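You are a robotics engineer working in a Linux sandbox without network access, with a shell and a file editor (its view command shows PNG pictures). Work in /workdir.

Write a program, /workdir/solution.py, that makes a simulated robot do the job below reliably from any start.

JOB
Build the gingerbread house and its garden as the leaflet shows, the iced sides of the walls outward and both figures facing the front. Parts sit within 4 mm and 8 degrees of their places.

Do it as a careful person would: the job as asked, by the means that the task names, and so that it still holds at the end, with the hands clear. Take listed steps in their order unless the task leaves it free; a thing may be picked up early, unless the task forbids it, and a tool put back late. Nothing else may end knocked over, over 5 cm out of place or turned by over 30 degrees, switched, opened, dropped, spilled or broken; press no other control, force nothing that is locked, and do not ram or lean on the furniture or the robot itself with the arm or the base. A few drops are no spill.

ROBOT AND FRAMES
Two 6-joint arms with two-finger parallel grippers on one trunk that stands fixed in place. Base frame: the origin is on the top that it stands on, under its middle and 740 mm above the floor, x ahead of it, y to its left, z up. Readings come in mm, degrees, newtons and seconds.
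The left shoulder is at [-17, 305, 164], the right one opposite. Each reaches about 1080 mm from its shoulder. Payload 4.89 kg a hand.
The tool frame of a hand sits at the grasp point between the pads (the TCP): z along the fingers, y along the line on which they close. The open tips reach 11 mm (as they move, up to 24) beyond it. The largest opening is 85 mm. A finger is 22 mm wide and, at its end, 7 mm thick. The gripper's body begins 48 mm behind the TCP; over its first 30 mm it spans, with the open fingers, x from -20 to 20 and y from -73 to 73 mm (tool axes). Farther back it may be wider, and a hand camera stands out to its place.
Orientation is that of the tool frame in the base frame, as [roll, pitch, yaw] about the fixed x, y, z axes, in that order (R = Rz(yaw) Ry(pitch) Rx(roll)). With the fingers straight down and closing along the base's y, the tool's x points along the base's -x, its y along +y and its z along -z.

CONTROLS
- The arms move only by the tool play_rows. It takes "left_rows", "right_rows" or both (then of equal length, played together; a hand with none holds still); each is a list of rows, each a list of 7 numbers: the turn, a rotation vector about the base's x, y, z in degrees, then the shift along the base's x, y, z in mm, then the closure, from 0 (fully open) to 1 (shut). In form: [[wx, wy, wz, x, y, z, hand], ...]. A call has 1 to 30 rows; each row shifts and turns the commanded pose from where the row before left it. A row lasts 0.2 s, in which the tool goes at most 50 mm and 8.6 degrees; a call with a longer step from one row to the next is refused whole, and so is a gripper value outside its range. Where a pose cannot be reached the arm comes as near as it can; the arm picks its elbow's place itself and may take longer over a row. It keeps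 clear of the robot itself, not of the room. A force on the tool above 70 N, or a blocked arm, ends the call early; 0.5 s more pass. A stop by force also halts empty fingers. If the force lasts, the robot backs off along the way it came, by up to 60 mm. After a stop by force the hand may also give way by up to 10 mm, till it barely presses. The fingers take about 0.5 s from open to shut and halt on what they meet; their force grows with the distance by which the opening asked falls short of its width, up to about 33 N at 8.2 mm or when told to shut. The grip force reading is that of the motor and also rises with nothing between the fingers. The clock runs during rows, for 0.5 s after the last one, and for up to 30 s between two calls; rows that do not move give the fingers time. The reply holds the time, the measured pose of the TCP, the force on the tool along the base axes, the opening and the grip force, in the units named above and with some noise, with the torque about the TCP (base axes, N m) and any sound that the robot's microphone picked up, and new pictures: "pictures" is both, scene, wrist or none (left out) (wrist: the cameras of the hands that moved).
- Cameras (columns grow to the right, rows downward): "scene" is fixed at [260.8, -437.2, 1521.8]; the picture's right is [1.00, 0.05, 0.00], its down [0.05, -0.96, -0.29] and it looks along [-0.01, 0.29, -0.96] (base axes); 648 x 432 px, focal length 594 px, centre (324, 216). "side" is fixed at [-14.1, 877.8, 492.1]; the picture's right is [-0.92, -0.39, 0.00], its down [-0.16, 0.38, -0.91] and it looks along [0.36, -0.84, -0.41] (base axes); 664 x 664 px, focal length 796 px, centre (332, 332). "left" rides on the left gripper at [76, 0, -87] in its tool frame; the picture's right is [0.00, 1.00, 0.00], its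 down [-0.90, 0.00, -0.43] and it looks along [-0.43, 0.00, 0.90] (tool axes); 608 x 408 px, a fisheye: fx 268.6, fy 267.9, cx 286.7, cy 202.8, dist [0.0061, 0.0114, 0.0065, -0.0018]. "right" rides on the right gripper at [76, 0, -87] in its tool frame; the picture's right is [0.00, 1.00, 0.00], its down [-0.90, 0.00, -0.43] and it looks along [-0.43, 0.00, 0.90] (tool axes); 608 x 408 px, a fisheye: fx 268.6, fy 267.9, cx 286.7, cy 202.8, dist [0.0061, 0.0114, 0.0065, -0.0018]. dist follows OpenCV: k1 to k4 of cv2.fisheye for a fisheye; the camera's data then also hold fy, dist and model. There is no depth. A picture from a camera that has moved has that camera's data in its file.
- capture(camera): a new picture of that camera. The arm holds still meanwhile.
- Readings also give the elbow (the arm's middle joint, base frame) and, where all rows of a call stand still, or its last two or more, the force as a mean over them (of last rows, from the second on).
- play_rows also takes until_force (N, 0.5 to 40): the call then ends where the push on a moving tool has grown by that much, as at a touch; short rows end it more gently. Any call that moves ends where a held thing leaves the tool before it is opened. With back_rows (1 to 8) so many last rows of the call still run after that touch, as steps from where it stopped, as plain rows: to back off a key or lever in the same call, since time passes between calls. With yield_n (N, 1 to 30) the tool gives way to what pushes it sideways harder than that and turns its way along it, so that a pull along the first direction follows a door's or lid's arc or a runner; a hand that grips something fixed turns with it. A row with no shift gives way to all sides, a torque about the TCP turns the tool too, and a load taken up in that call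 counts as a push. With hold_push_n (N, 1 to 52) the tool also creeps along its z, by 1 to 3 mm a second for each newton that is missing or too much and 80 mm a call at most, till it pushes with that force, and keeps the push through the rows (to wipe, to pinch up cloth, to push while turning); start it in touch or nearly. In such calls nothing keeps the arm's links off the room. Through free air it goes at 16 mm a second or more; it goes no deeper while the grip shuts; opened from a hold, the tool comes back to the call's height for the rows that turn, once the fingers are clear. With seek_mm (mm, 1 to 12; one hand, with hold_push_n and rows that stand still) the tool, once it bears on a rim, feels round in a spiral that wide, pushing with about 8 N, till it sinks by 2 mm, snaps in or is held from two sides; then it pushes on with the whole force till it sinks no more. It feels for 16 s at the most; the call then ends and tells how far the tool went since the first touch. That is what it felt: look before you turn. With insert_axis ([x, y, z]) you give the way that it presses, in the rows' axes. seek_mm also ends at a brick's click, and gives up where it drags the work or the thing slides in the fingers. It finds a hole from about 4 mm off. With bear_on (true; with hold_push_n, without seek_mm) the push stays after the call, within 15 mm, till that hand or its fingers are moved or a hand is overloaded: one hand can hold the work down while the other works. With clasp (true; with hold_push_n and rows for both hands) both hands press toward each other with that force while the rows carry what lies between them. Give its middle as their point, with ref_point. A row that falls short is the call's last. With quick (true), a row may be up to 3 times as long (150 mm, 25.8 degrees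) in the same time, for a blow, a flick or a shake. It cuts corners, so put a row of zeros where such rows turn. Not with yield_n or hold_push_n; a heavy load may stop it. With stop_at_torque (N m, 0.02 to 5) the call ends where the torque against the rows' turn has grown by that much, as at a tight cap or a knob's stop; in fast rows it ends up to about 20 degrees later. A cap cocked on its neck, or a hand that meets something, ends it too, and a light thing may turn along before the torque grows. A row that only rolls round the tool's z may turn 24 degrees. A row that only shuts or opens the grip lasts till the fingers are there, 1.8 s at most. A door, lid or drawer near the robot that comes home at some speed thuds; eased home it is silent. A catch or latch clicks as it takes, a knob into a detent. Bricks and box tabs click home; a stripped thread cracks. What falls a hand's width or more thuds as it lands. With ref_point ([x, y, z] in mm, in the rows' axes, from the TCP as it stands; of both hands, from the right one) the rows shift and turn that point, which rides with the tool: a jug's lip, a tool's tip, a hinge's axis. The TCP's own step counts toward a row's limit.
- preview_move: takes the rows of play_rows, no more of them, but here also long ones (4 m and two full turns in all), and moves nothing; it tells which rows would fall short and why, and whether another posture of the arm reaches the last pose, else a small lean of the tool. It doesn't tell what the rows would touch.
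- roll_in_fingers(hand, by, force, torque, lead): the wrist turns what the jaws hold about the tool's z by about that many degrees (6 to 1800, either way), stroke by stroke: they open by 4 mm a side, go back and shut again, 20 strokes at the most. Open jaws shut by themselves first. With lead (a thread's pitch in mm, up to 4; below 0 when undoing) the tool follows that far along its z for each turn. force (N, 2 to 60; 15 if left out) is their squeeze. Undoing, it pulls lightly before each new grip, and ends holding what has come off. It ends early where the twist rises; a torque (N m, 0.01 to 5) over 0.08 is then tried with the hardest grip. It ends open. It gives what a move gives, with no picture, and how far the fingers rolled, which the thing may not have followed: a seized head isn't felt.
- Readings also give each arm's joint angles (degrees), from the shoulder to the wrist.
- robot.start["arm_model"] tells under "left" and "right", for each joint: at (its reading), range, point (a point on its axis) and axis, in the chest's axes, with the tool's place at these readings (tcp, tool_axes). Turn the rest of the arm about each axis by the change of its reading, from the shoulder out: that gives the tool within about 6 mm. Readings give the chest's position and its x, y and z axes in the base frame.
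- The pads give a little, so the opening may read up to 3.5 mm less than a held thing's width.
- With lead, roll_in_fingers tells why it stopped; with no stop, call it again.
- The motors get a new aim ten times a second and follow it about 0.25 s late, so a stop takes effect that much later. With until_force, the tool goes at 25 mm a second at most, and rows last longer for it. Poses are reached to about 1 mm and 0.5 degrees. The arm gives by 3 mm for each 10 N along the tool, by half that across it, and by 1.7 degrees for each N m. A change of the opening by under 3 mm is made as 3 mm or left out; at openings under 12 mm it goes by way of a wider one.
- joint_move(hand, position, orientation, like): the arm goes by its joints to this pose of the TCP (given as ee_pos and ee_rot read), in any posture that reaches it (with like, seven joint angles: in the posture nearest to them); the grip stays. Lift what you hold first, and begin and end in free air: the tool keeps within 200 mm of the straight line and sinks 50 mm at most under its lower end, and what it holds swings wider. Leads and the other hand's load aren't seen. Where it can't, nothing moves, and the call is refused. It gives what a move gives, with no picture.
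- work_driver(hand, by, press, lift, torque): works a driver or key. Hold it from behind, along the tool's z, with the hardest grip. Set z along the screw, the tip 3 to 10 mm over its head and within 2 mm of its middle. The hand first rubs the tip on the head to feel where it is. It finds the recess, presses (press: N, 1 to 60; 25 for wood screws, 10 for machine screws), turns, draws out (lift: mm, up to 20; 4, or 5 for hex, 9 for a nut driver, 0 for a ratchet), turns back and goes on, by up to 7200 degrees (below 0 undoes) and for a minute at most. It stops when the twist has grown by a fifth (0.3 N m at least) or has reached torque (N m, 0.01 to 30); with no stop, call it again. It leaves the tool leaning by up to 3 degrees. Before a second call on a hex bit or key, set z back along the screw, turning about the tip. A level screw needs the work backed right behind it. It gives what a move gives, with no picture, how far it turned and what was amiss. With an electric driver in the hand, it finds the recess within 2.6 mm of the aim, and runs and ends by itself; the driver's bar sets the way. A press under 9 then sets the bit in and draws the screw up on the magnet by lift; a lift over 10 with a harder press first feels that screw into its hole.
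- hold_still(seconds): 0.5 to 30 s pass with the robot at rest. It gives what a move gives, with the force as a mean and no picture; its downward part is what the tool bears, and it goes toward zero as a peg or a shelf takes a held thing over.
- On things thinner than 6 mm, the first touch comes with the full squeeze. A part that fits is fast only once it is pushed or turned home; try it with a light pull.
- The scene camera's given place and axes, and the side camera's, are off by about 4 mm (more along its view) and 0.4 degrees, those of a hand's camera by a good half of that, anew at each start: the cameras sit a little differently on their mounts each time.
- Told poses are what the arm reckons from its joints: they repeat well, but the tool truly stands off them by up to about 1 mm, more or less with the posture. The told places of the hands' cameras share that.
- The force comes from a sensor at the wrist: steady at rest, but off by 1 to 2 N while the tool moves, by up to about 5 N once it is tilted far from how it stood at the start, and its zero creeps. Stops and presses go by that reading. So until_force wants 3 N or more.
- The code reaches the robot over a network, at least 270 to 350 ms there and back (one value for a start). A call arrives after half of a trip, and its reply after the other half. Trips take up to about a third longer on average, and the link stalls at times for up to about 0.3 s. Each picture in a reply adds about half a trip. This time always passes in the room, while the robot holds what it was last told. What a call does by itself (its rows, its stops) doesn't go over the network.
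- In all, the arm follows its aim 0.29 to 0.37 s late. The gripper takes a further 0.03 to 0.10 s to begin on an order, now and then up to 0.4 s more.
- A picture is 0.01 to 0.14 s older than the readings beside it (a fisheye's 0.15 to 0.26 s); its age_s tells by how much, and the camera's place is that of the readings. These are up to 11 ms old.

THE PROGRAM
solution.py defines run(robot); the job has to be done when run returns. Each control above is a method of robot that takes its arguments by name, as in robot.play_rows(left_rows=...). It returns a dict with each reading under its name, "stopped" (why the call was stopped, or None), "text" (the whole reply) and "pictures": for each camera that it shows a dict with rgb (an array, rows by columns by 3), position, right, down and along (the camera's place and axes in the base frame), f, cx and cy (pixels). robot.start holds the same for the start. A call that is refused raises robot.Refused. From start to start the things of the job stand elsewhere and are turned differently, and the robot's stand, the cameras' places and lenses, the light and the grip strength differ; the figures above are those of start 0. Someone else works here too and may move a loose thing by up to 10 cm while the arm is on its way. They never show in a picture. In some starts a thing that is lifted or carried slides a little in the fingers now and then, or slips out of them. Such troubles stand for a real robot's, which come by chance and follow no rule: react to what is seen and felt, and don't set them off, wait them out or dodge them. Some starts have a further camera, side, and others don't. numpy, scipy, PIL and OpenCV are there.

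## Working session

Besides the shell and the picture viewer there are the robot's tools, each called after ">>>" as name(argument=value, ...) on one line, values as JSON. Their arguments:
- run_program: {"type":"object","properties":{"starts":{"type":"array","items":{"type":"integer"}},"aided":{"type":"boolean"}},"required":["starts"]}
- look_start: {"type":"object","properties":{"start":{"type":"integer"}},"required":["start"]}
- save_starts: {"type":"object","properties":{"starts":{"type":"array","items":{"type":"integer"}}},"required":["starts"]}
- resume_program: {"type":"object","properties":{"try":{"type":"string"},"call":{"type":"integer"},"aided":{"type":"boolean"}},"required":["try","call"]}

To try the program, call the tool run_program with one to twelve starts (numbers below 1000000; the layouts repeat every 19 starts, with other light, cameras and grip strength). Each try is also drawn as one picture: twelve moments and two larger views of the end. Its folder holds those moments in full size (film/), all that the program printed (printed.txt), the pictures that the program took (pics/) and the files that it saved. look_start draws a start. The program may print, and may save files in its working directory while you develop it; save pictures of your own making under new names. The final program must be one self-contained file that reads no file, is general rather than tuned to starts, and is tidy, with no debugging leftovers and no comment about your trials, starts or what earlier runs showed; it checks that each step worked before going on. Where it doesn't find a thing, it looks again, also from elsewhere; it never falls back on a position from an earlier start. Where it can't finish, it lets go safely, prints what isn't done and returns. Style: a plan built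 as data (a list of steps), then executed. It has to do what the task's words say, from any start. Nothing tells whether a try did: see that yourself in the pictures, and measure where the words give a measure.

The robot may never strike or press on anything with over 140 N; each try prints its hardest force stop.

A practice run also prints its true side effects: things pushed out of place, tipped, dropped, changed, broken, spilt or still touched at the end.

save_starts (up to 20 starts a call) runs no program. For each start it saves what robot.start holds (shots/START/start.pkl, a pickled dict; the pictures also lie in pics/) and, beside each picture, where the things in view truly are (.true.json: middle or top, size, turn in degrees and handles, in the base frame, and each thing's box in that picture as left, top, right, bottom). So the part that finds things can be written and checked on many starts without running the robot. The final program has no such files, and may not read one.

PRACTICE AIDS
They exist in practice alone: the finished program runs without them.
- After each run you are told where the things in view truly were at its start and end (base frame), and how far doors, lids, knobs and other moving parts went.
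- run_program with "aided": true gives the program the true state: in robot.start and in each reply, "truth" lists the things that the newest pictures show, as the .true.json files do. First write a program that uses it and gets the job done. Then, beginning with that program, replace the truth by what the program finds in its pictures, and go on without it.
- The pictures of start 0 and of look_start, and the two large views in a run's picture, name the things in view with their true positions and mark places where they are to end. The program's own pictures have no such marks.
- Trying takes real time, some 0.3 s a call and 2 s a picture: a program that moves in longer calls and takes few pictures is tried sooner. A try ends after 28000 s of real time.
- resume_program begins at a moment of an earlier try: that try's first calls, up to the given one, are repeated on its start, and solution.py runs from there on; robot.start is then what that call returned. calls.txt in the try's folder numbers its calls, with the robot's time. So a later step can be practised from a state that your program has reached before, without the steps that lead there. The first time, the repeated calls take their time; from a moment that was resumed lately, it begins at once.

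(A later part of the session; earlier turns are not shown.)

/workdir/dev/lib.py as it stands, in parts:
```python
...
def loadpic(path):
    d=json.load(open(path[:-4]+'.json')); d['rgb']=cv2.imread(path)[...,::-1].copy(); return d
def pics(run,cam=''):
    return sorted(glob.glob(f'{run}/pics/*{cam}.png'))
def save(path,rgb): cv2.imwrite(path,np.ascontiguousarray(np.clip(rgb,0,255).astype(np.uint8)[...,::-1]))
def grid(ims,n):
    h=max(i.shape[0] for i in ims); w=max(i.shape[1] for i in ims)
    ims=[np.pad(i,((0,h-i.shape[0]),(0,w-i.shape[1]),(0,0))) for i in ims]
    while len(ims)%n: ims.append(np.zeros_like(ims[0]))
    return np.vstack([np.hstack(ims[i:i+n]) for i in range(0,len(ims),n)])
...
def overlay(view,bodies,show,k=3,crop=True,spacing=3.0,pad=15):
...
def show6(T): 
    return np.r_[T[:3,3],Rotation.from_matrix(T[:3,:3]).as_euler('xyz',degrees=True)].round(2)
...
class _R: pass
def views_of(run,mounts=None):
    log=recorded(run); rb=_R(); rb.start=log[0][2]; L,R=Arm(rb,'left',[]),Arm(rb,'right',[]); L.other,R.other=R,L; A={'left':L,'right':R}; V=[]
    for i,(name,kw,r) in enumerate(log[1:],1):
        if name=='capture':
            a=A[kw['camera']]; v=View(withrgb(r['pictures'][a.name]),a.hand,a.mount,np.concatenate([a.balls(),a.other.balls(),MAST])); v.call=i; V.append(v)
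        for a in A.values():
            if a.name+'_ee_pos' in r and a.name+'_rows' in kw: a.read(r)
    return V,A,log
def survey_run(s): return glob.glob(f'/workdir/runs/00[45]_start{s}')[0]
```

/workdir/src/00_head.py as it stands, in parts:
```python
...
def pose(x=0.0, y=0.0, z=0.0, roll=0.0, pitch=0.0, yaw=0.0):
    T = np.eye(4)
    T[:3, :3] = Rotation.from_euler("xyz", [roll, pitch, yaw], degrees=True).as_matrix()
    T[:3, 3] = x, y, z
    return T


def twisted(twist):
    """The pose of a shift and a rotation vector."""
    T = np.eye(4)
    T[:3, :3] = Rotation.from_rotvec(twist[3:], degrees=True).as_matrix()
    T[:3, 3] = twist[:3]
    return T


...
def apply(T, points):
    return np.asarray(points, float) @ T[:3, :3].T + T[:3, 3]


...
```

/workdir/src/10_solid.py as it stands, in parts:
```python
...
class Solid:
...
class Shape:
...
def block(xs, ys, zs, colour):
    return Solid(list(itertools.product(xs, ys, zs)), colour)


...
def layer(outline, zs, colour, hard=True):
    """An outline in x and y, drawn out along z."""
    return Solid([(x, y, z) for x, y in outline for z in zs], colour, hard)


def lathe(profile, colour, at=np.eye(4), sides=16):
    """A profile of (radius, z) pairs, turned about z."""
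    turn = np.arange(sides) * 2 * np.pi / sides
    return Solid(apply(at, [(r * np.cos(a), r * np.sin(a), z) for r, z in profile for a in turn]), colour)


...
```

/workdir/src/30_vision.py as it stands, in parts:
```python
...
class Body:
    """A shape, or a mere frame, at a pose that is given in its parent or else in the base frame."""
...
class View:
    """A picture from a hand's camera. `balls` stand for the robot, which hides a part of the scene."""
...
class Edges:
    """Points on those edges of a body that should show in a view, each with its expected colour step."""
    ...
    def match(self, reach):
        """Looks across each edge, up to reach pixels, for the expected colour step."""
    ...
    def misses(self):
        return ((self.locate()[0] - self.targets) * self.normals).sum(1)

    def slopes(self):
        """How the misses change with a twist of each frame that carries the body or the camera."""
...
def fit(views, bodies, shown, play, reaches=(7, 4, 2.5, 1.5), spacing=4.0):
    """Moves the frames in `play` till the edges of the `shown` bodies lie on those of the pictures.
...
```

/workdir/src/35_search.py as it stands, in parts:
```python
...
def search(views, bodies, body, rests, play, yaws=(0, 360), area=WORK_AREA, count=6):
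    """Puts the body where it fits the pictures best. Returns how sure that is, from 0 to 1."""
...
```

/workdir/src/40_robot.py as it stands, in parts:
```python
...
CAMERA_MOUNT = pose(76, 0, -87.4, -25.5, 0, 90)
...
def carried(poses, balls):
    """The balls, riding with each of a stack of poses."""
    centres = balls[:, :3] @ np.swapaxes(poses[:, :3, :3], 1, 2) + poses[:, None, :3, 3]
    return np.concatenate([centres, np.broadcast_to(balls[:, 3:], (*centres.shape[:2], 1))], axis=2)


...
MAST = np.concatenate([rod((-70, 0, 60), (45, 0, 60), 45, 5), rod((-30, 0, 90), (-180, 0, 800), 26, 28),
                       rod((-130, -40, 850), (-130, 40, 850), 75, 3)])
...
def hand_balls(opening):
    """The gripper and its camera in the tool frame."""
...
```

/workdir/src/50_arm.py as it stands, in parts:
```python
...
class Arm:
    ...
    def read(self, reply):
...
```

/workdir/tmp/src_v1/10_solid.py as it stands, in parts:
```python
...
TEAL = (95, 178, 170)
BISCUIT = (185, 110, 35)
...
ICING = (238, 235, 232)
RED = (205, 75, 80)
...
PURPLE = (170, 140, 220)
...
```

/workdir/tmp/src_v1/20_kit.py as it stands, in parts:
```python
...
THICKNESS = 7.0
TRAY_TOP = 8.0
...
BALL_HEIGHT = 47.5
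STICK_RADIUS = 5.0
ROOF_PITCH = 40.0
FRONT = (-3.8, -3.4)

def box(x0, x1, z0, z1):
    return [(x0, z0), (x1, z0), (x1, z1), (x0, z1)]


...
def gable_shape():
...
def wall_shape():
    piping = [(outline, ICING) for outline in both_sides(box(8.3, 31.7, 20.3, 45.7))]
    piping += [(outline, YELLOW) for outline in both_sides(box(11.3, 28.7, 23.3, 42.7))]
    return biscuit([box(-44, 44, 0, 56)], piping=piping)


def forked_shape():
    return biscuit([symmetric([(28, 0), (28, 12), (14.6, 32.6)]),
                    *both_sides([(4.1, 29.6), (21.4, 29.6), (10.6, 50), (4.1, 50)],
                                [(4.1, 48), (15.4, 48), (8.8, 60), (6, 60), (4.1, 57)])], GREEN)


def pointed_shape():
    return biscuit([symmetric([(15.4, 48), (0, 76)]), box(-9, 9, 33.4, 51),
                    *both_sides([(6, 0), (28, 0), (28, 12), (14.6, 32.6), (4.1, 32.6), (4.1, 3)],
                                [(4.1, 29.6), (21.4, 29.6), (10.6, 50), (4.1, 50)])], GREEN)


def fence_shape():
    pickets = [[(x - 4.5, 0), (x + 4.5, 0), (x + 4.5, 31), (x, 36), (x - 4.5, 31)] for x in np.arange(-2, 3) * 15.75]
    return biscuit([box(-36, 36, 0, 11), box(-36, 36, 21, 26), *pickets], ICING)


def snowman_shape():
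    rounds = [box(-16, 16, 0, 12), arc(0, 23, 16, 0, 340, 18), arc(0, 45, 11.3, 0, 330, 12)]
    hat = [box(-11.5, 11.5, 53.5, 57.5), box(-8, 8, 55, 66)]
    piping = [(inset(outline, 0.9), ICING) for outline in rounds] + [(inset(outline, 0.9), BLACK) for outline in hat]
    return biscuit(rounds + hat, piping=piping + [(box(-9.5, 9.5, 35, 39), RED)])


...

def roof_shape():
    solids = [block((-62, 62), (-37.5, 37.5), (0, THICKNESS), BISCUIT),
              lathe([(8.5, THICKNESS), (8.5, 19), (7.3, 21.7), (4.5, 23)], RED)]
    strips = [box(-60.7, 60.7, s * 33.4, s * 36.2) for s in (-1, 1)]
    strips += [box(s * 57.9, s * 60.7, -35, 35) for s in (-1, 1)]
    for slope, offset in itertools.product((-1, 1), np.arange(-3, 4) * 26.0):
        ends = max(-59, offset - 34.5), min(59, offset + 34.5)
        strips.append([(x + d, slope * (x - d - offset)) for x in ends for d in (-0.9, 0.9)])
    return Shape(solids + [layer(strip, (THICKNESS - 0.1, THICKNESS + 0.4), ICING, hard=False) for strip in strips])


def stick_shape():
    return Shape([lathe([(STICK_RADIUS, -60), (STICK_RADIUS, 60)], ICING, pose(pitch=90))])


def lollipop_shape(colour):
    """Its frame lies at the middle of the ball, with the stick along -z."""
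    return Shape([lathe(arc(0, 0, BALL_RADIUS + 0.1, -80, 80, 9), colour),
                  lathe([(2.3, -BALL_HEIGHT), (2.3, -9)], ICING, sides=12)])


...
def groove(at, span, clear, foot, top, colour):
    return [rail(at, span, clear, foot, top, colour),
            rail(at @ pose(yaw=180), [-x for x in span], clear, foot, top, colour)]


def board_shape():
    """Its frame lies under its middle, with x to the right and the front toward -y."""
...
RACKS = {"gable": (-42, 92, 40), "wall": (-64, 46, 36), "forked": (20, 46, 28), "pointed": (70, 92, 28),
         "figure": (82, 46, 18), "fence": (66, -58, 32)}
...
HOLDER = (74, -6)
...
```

View /workdir/tmp/a.png

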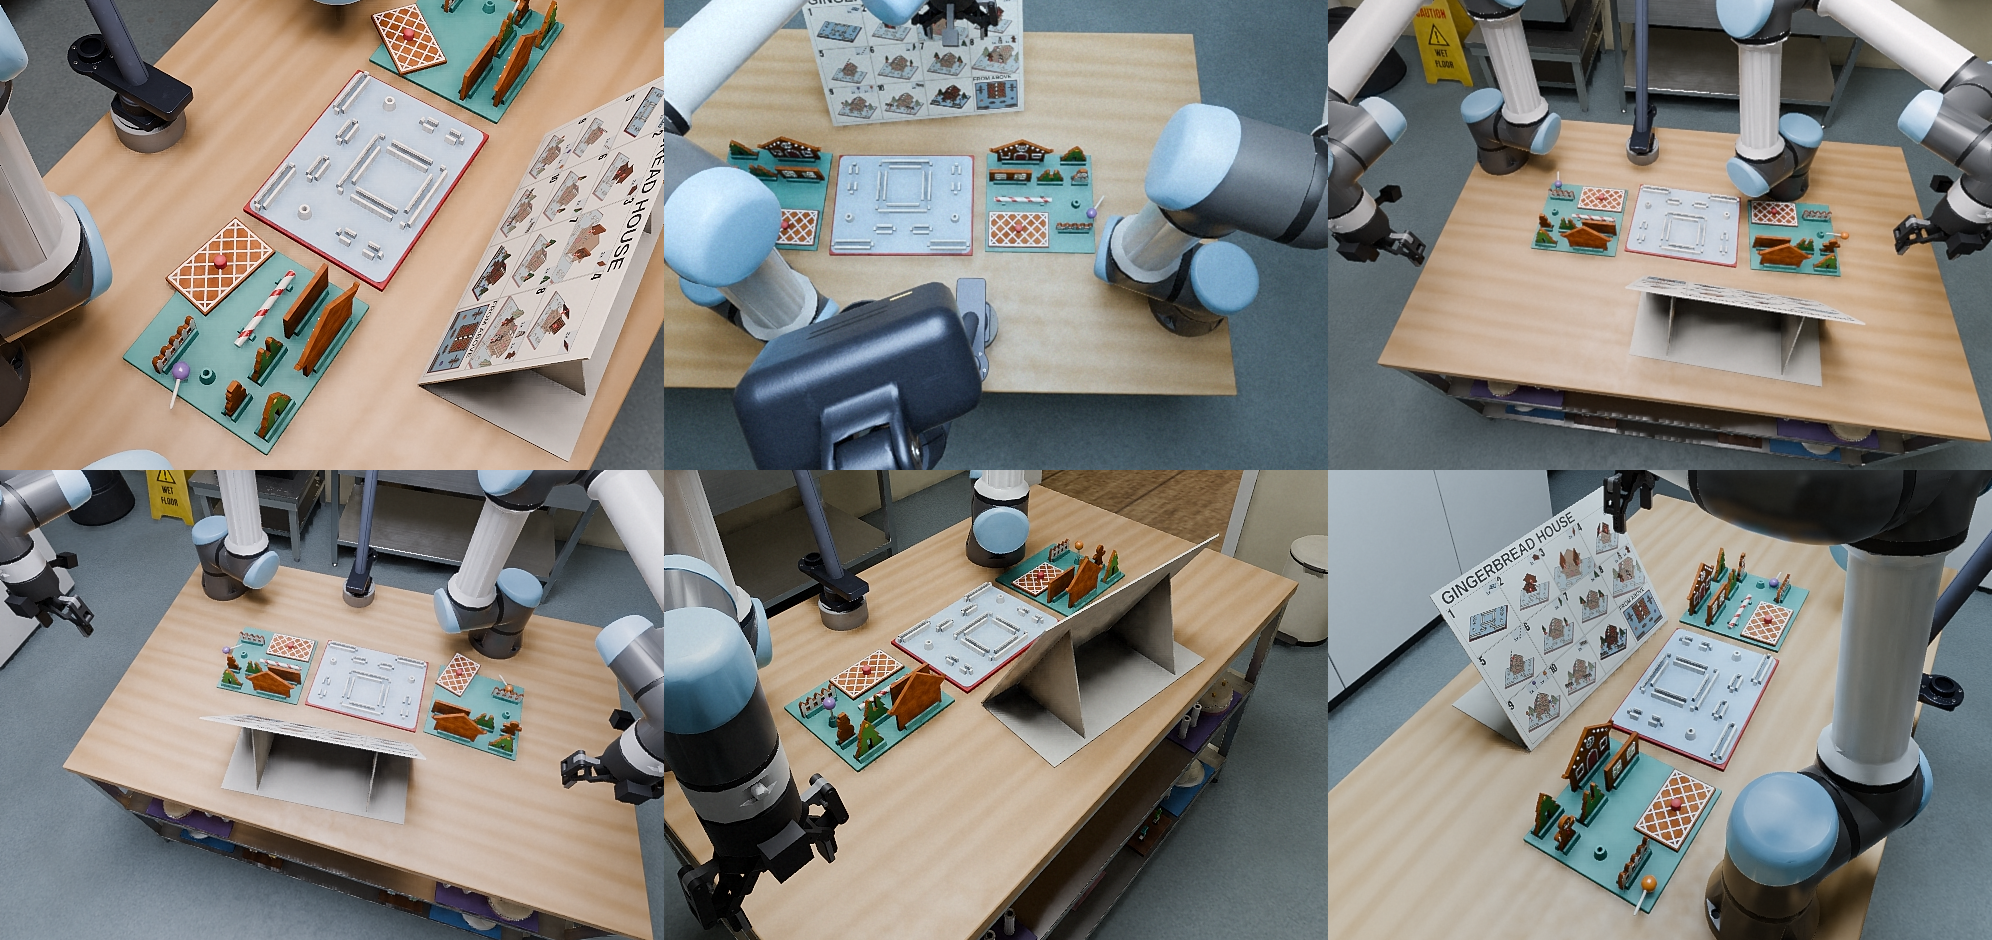

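```bash
cd /workdir; cat >> dev/lib.py <<'EOF'
def fixed_view(p,balls=None):
    u,_,vt=np.linalg.svd(np.array([p['right'],p['down'],p['along']]).T); T=np.eye(4); T[:3,:3]=u@vt; T[:3,3]=p['position']
    return View(p,Body('h',None,T),Body('m',None,np.eye(4)),MAST if balls is None else balls)
def shape_fit(P,make,items,names,reach=2.0,iters=3,extra=None,sigma=1.0):
    """items: (view, body, bodies, make-args)"""
    extra=extra or {}
    for it in range(iters+1):
        cache={}
        for v,b,bodies,arg in items:
            if arg not in cache:
                S=make(P,*arg); shape=Shape(S)
                cache[arg]=shape,np.array([(np.concatenate([t.points[s.edges[:,:2]] for s,t in zip(S,make({**P,n:P[n]+0.01},*arg))])-shape.ends)/0.01 for n in names])
            b.shape=cache[arg][0]
        if it==iters: break
        col={b:len(names)+6*i for i,b in enumerate(extra)}; N=len(names)+6*len(extra); Js=[];rs=[];ws=[]
        for v,b,bodies,arg in items:
            D=cache[arg][1]; e=Edges(v,b,bodies,3.0); e.match(reach); sl=e.slopes()
            d=D[:,e.edge,0]*(1-e.fraction[:,None])+D[:,e.edge,1]*e.fraction[:,None]
            J=np.zeros((len(e.points),N)); J[:,:len(names)]=np.einsum('pnk,nk->np',d,sl[0][1][:,:3])
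            for l,j in sl:
                if l in col: J[:,col[l]:col[l]+6]+=j
            Js.append(J);rs.append(e.misses());ws.append(e.weights)
        J=np.concatenate(Js);r=np.concatenate(rs);w=np.concatenate(ws); x=np.zeros(N)
        sp=np.maximum(np.concatenate([np.ones(len(names))*sigma,*extra.values()]),1e-4)
        for sc in (reach*.8,reach*.5,0.7,0.7):
            ww=w/(1+((r+J@x)/sc)**2)**2
            x=np.linalg.solve(J.T@(J*ww[:,None])+np.diag(sp**-2.),-J.T@(ww*r))
        for i,n in enumerate(names): P[n]+=x[i]
        for b in extra: b.local=b.local@twisted(x[col[b]:col[b]+6])
    print('fit',len(r),(w>0).mean().round(2),np.median(np.abs((r+J@x)[w>0])).round(3),{k:round(float(P[k]),1) for k in names})
def run3_views(idx):
    run='/workdir/runs/003_start17'; log=json.load(open(run+'/log.json')); P=pics(run)[4:]
    M={'left':Body('m',None,CAMERA_MOUNT@pose(2.08,.27,-3,-.14,0,-.14)),'right':Body('m',None,CAMERA_MOUNT@pose(1.87,1.14,3.09,-.11,-.09,.13))}
    def tool(i,h):
        k=h[0].upper(); T=np.eye(4);T[:3,3]=log[i][k][0];T[:3,:3]=log[i][k][1];return T
    V=[]
    for i in idx:
        balls=np.concatenate([carried(tool(i,h)[None],hand_balls(log[i][h[0].upper()][2]))[0] for h in M]); h=log[i]['cam']
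        V.append(View(loadpic(P[i]),Body('h',None,tool(i,h)),M[h],balls))
    return V
EOF
cat > dev/t11.py <<'EOF'
exec(open('/workdir/dev/lib.py').read())
SLOP=[.3,.3,.3,.08,.08,.08]
SH=dict(gable=gable_shape(),wall=wall_shape(),pointed=pointed_shape(),forked=forked_shape(),figure=snowman_shape(),fence=fence_shape())
PT=dict(x0=-113.,x1=110.,y0=-109.,y1=106.,hx=73.5,hy=-6.5,hr0=9.5,hr1=6.5,hz=19.,g=4.2,w=5.5,rz=16.,cx=-37.,cy=2.,cl=40.,cw=4.,cg=5.2,cz=16.,**{'l'+k:float(v[2]) for k,v in RACKS.items()})
def rail2(at,span,clear,w,top):
    return Solid(apply(at,[(x,clear+y,z) for y,z in [(0,8),(0,top-2),(1.5,top),(w-1.2,top),(w,8)] for x in span]),TEAL)
def mk(p,side):
    S=[block((side*p['x0'],side*p['x1']),(p['y0'],p['y1']),(0,8),TEAL),lathe([(p['hr0'],8),(p['hr1'],p['hz'])],TEAL,pose(side*p['hx'],p['hy']))]
    for k,(x,y,_) in RACKS.items(): S+=[rail2(pose(side*x,y,yaw=a),(-p['l'+k],p['l'+k]),p['g'],p['w'],p['rz']) for a in (0,180)]
    if side>0: S+=[rail2(pose(p['cx']+d*p['cl'],p['cy'],yaw=a),(-p['cw'],p['cw']),p['cg'],p['w'],p['cz']) for a in (0,180) for d in (-1,1)]
    return S
tray=Body('tray',Shape(mk(PT,1)),pose(305,-135,0,yaw=-90))
parts=[Body(n,sh,pose(*RACKS[n][:2],8),tray) for n,sh in SH.items()]
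roof=Body('roof',roof_shape(),pose(-46,-62,8),tray); stick=Body('stick',stick_shape(),pose(-37,2,13.5),tray); lol=Body('l',lollipop_shape(PURPLE),pose(*HOLDER,8+47.5),tray)
A=[tray,*parts,roof,stick,lol]
V=run3_views((12,15,18,25,26,10))
fit(V,A,parts,{v.hand:SLOP for v in V})
shape_fit(PT,mk,[(v,tray,A,(1,)) for v in V],list(PT),3.0,4)
shape_fit(PT,mk,[(v,tray,A,(1,)) for v in V],list(PT),1.5,2)
for b,pl in [(p,[3,1,0,5,0,1]) for p in parts]+[(roof,[3,3,1,0,0,3]),(stick,[3,3,3,0,1,2]),(lol,[3,3,3,5,5,0])]:
    print(b.name,round(fit(V,A,[b],{b:pl})[b],2),show6(b.local))
PR=dict(L=62.,W=37.5,T=7.,r=8.5,z1=19.,r2=7.3,z2=21.7,r3=4.5,z3=23.,fo=1.3,fi=4.1,pitch=26.,lw=.9,ih=.4)
def mr(p):
    solids=[block((-p['L'],p['L']),(-p['W'],p['W']),(0,p['T']),BISCUIT),lathe([(p['r'],7),(p['r'],p['z1']),(p['r2'],p['z2']),(p['r3'],p['z3'])],RED)]
    strips=[box(-62+p['fo'],62-p['fo'],s*(37.5-p['fi']),s*(37.5-p['fo'])) for s in (-1,1)]+[box(s*(62-p['fi']),s*(62-p['fo']),-35,35) for s in (-1,1)]
    for slope,k in itertools.product((-1,1),np.arange(-3,4)):
        o=k*p['pitch']; ends=max(-59,o-34.5),min(59,o+34.5)
        strips.append([(x+d,slope*(x-d-o)) for x in ends for d in (-p['lw'],p['lw'])])
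    return solids+[layer(s,(p['T']-.1,p['T']+p['ih']),ICING,hard=False) for s in strips]
roof.local[2,3]=8
shape_fit(PR,mr,[(v,roof,A,()) for v in V],list(PR),1.5,4,{roof:[1,1,0,0,0,1]}); print(show6(roof.local))
save('tmp/a.png',grid([overlay(V[i],A,A,4,spacing=4) for i in (0,3)],2))
EOF
python3 dev/t11.py
```

```text
fit 3689 0.87 0.285 {'x0': -113.4, 'x1': 109.6, 'y0': -107.4, 'y1': 107.9, 'hx': 73.4, 'hy': -5.1, 'hr0': 9.9, 'hr1': 6.5, 'hz': 20.4, 'g': 3.9, 'w': 6.3, 'rz': 18.4, 'cx': -36.9, 'cy': 2.0, 'cl': 40.1, 'cw': 3.9, 'cg': 5.7, 'cz': 14.1, 'lgable': 39.9, 'lwall': 34.9, 'lforked': 27.7, 'lpointed': 27.5, 'lfigure': 17.4, 'lfence': 31.6}
fit 3688 0.85 0.276 {'x0': -113.4, 'x1': 109.6, 'y0': -107.4, 'y1': 107.9, 'hx': 73.4, 'hy': -5.1, 'hr0': 9.8, 'hr1': 6.6, 'hz': 20.7, 'g': 3.9, 'w': 6.3, 'rz': 18.3, 'cx': -36.9, 'cy': 2.1, 'cl': 40.1, 'cw': 3.8, 'cg': 5.6, 'cz': 13.7, 'lgable': 39.9, 'lwall': 34.8, 'lforked': 27.7, 'lpointed': 27.5, 'lfigure': 17.4, 'lfence': 31.6}
gable 0.79 [-42.2   92.31   8.     0.3   -0.     0.11]
wall 0.83 [-64.11  47.75   8.     1.66  -0.     0.07]
pointed 0.86 [70.36 92.18  8.    0.13 -0.    0.06]
forked 0.77 [20.08 46.33  8.    0.16 -0.    0.11]
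figure 0.72 [82.21 46.16  8.    0.04 -0.    0.08]
fence 0.7 [ 66.45 -58.96   8.    -0.82  -0.01  -0.67]
roof 0.61 [-45.98 -62.76   6.91   0.    -0.     0.13]
stick 0.87 [-36.96   2.14  14.24  -0.    -0.09   0.03]
l 0.76 [72.27 -7.24 56.23  1.95 -0.71 -0.01]
fit 6322 0.96 0.226 {'L': 62.0, 'W': 37.4, 'T': 7.5, 'r': 8.3, 'z1': 17.5, 'r2': 6.8, 'z2': 20.5, 'r3': 4.4, 'z3': 22.9, 'fo': 2.2, 'fi': 5.7, 'pitch': 25.0, 'lw': 1.2, 'ih': 0.5}
[-45.8  -62.06   8.     0.    -0.     0.01]
```

View /workdir/tmp/a.png

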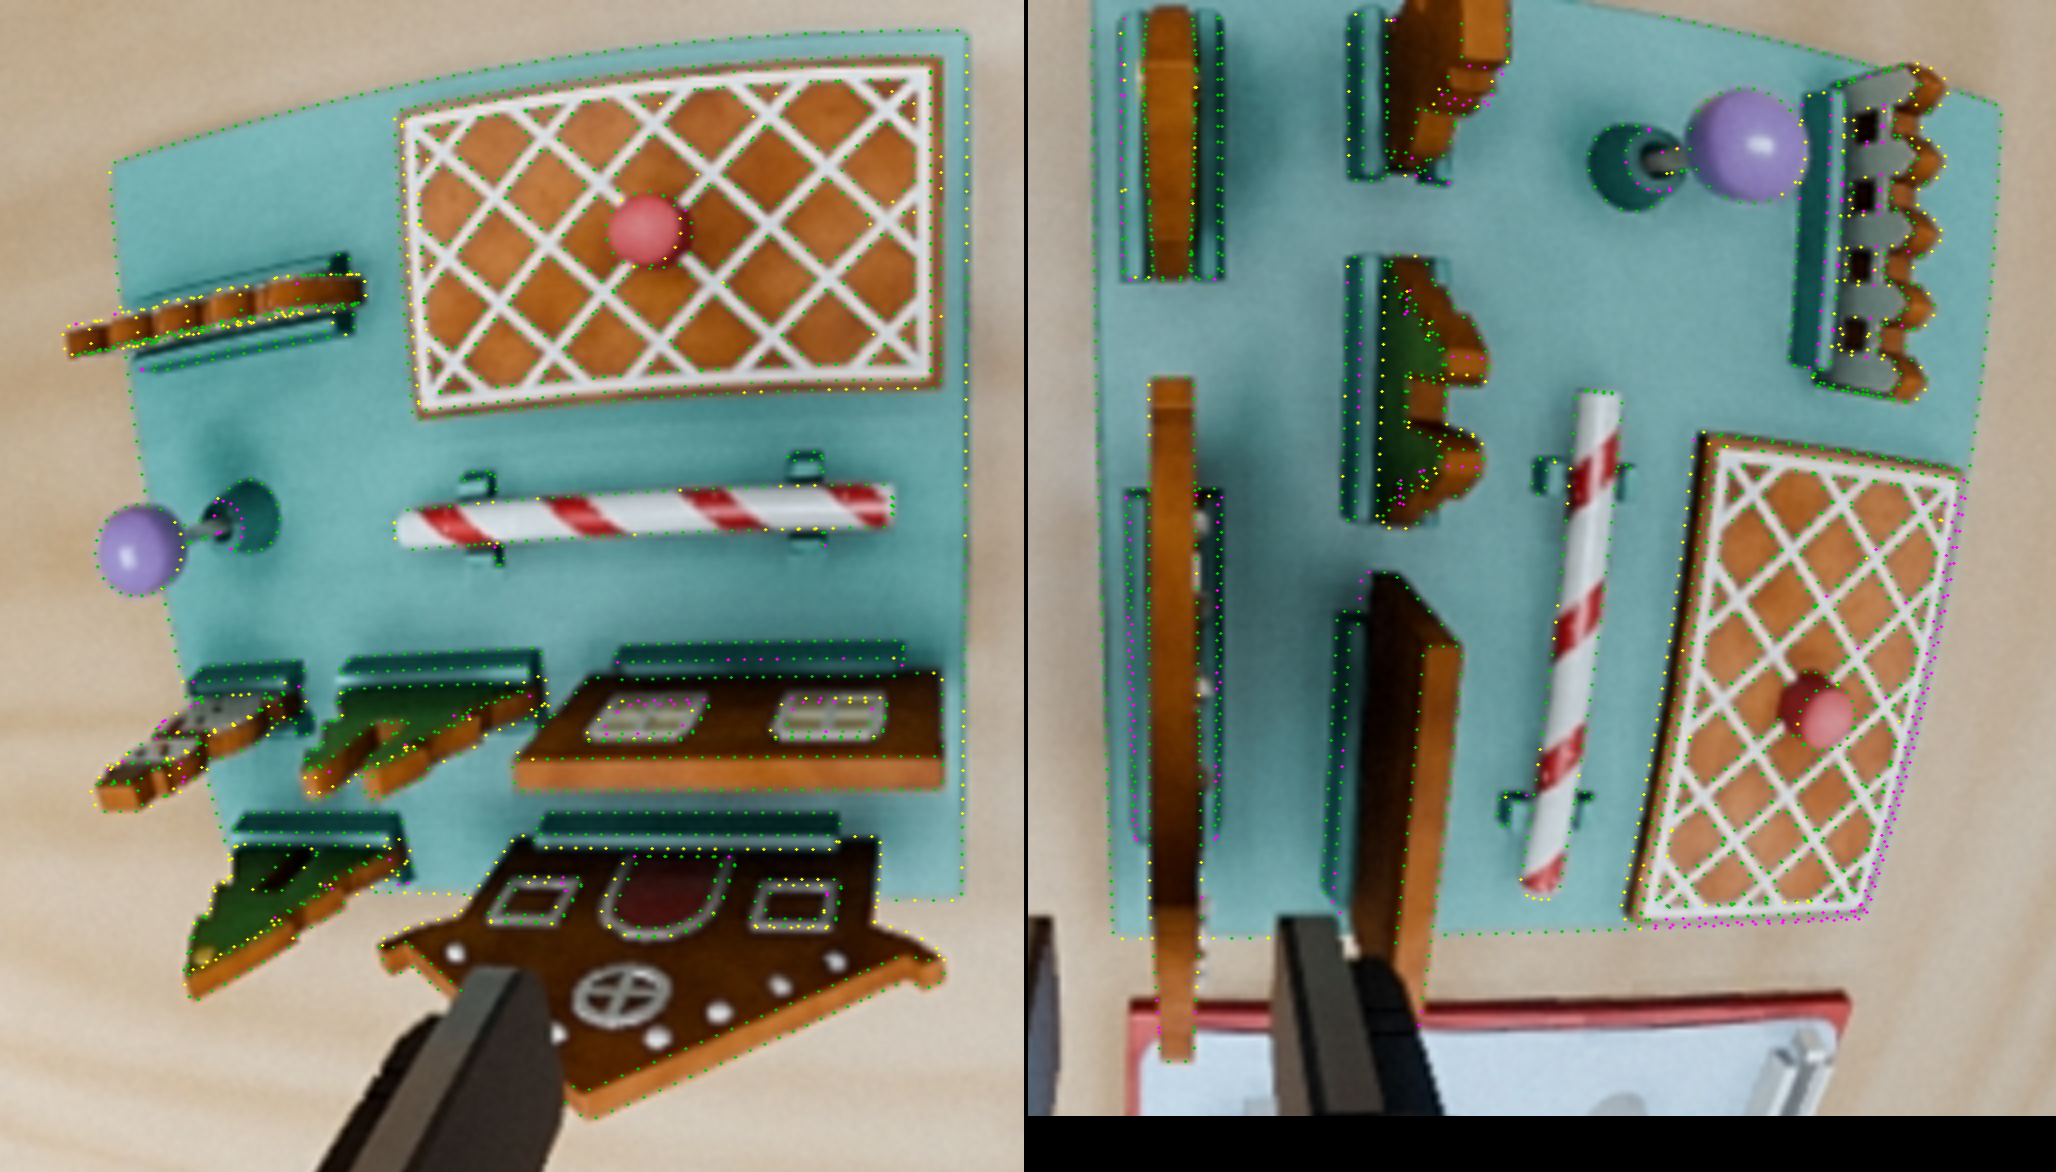

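```bash
cd /workdir; python3 - <<'EOF'
s=open('src/20_kit.py').read()
a=s.index('def roof_shape'); b=s.index('def stick_shape')
s=s[:a]+'''def roof_shape():
    solids = [block((-62, 62), (-37.5, 37.5), (0, THICKNESS), BISCUIT),
              lathe([(GUMDROP_RADIUS, THICKNESS), (GUMDROP_RADIUS, 17.5), (6.8, 20.6), (4.4, 23)], RED)]
    strips = [box(-59.8, 59.8, s * 31.8, s * 35.3) for s in (-1, 1)]
    strips += [box(s * 56.3, s * 59.8, -33, 33) for s in (-1, 1)]
    for slope, offset in itertools.product((-1, 1), np.arange(-3, 4) * 25.0):
        ends = max(-57.5, offset - 33), min(57.5, offset + 33)
        strips.append([(x + d, slope * (x - d - offset)) for x in ends for d in (-1.2, 1.2)])
    return Shape(solids + [layer(strip, (THICKNESS - 0.1, THICKNESS + 1), ICING, hard=False) for strip in strips])


'''+s[b:]
s=s.replace("STICK_RADIUS = 5.0\n","STICK_RADIUS = 5.0\nGUMDROP_RADIUS = 8.3\n")
a=s.index('RACKS = '); 
s=s[:a]+'''RACKS = {"gable": (-42, 92, 40), "wall": (-64, 46, 35), "forked": (20, 46, 27.7), "pointed": (70, 92, 27.7),
         "figure": (82, 46, 17.5), "fence": (66, -58, 31.6)}


def tray_shape(side):
    solids = [block((-113.4 * side, 109.6 * side), (-107.5, 107.5), (0, TRAY_TOP), TEAL),
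              lathe([(10, TRAY_TOP), (6.6, 21)], TEAL, pose(side * 73.4, -5.5))]
    for x, y, half in RACKS.values():
        solids += groove(pose(side * x, y), (-half, half), 3.9, TRAY_TOP, 18.2, TEAL)
    for x in (-77, 3) if side > 0 else ():
        solids += groove(pose(x, 2), (-4, 4), 5.5, TRAY_TOP, 14, TEAL)
    return Shape(solids)


def leaflet_shape():
    """The leaflet on its stand. Its frame lies at the middle of its lower edge."""
    card = Solid([(x, y + back, z) for x in (-215, 215) for y, z in ((0, 0), (158, 262)) for back in (0, 3)], PAPER)
    ribs = [Solid([(x + d, y, z) for d in (-1, 1) for y, z in ((5, 0), (125, 200), (175, 0))], PAPER) for x in (-150, 150)]
    return Shape([card, block((-215, 215), (3, 190), (0, 2), PAPER), *ribs])


'''
open('src/20_kit.py','w').write(s)
s=open('src/10_solid.py').read()
s=s.replace("BLACK =","PAPER = (200, 197, 194)\nBLACK =")
open('src/10_solid.py','w').write(s)
EOF
cat > dev/t12.py <<'EOF'
exec(open('/workdir/dev/lib.py').read())
PL=dict(w=215.,ty=158.,tz=262.,bw=215.,bd=190.)
def mk(p):
    card=Solid([(x,y+back,z) for x in (-p['w'],p['w']) for y,z in ((0,0),(p['ty'],p['tz'])) for back in (0,3)],PAPER)
    return [card,block((-p['bw'],p['bw']),(3,p['bd']),(0,2),PAPER)]
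items=[];extra={};ims=[]
for s in (2,3,4,5,7,8,9,10,12,14,15,16,17,18):
    V,A,log=views_of(survey_run(s)); truth=log[0][2]['truth']; S=pickle.load(open(f'shots/{s}/start.pkl','rb'))
    rb=_R(); rb.start=S; balls=np.concatenate([Arm(rb,h,[]).balls() for h in A]+[MAST])
    W=[fixed_view(S['pictures'][c],balls) for c in ('scene','side')]
    b=Body('board',board_shape(),pose(*truth[0]['centre'][:2],0,yaw=truth[0]['yaw']))
    fit(V+W,[b],[b],{**{a.mount:[3,3,3,.2,.2,.2] for a in A.values()},**{w.mount:[3,3,5,.3,.3,.3] for w in W},b:[.4,.4,0,0,0,.5]},(9,6,4,2.5,1.5))
    leaf=Body('leaf',Shape(mk(PL)),np.eye(4))
    sh,val,_=search(V+W,[b,leaf],leaf,[np.eye(4)],[20,20,0,0,0,8],(-132,-45),count=3); print(s,round(sh,2),round(val,2),show6(leaf.local))
    items+=[(v,leaf,[b,leaf],()) for v in V+W]; extra[leaf]=[5,5,0,0,0,2]
shape_fit(PL,mk,items,list(PL),6,3,extra,5.); shape_fit(PL,mk,items,list(PL),2,3,extra,3.)
save('tmp/a.png',grid([overlay(v,B,[l],1,crop=False)[:432,:640] for v,l,B,_ in items[18:24]+items[54:60]],3))
print([t['size'] for t in truth if 'man' in t['name']])
EOF
python3 dev/t12.py
```

```text
2 0.04 0.37 [ 110.09 -615.76    0.      0.      0.   -125.4 ]
3 0.43 0.45 [482.31 128.47   0.     0.     0.   -96.79]
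4 0.54 0.47 [454.41 241.53   0.    -0.     0.   -93.34]
5 0.39 0.36 [498.83  79.68  -0.     0.     0.   -85.05]
7 0.46 0.28 [471.1  146.53   0.     0.    -0.   -96.24]
8 0.5 0.18 [427.95 254.7   -0.    -0.    -0.   -91.63]
9 0.55 0.4 [415.85 275.48   0.    -0.    -0.   -92.69]
10 0.09 0.36 [621.65  70.71   0.     0.     0.   -57.67]
12 0.03 0.21 [ 106.43 -631.85    0.      0.      0.   -123.57]
14 0.49 0.3 [430.75 214.85   0.    -0.    -0.   -97.72]
15 0.53 0.38 [505.82 166.1   -0.    -0.    -0.   -93.21]
16 0.45 0.4 [468.12 116.55  -0.    -0.     0.   -83.72]
17 0.44 0.38 [483.31 219.1    0.     0.     0.   -89.35]
18 0.4 0.15 [502.18 140.59  -0.    -0.    -0.   -90.67]
fit 14793 0.7 0.286 {'w': 211.8, 'ty': 148.8, 'tz': 263.6, 'bw': 210.4, 'bd': 192.0}
fit 14798 0.65 0.237 {'w': 211.8, 'ty': 148.8, 'tz': 263.7, 'bw': 210.5, 'bd': 191.9}
[[43.0, 7.0, 64.0], [32.0, 7.0, 66.0]]
```

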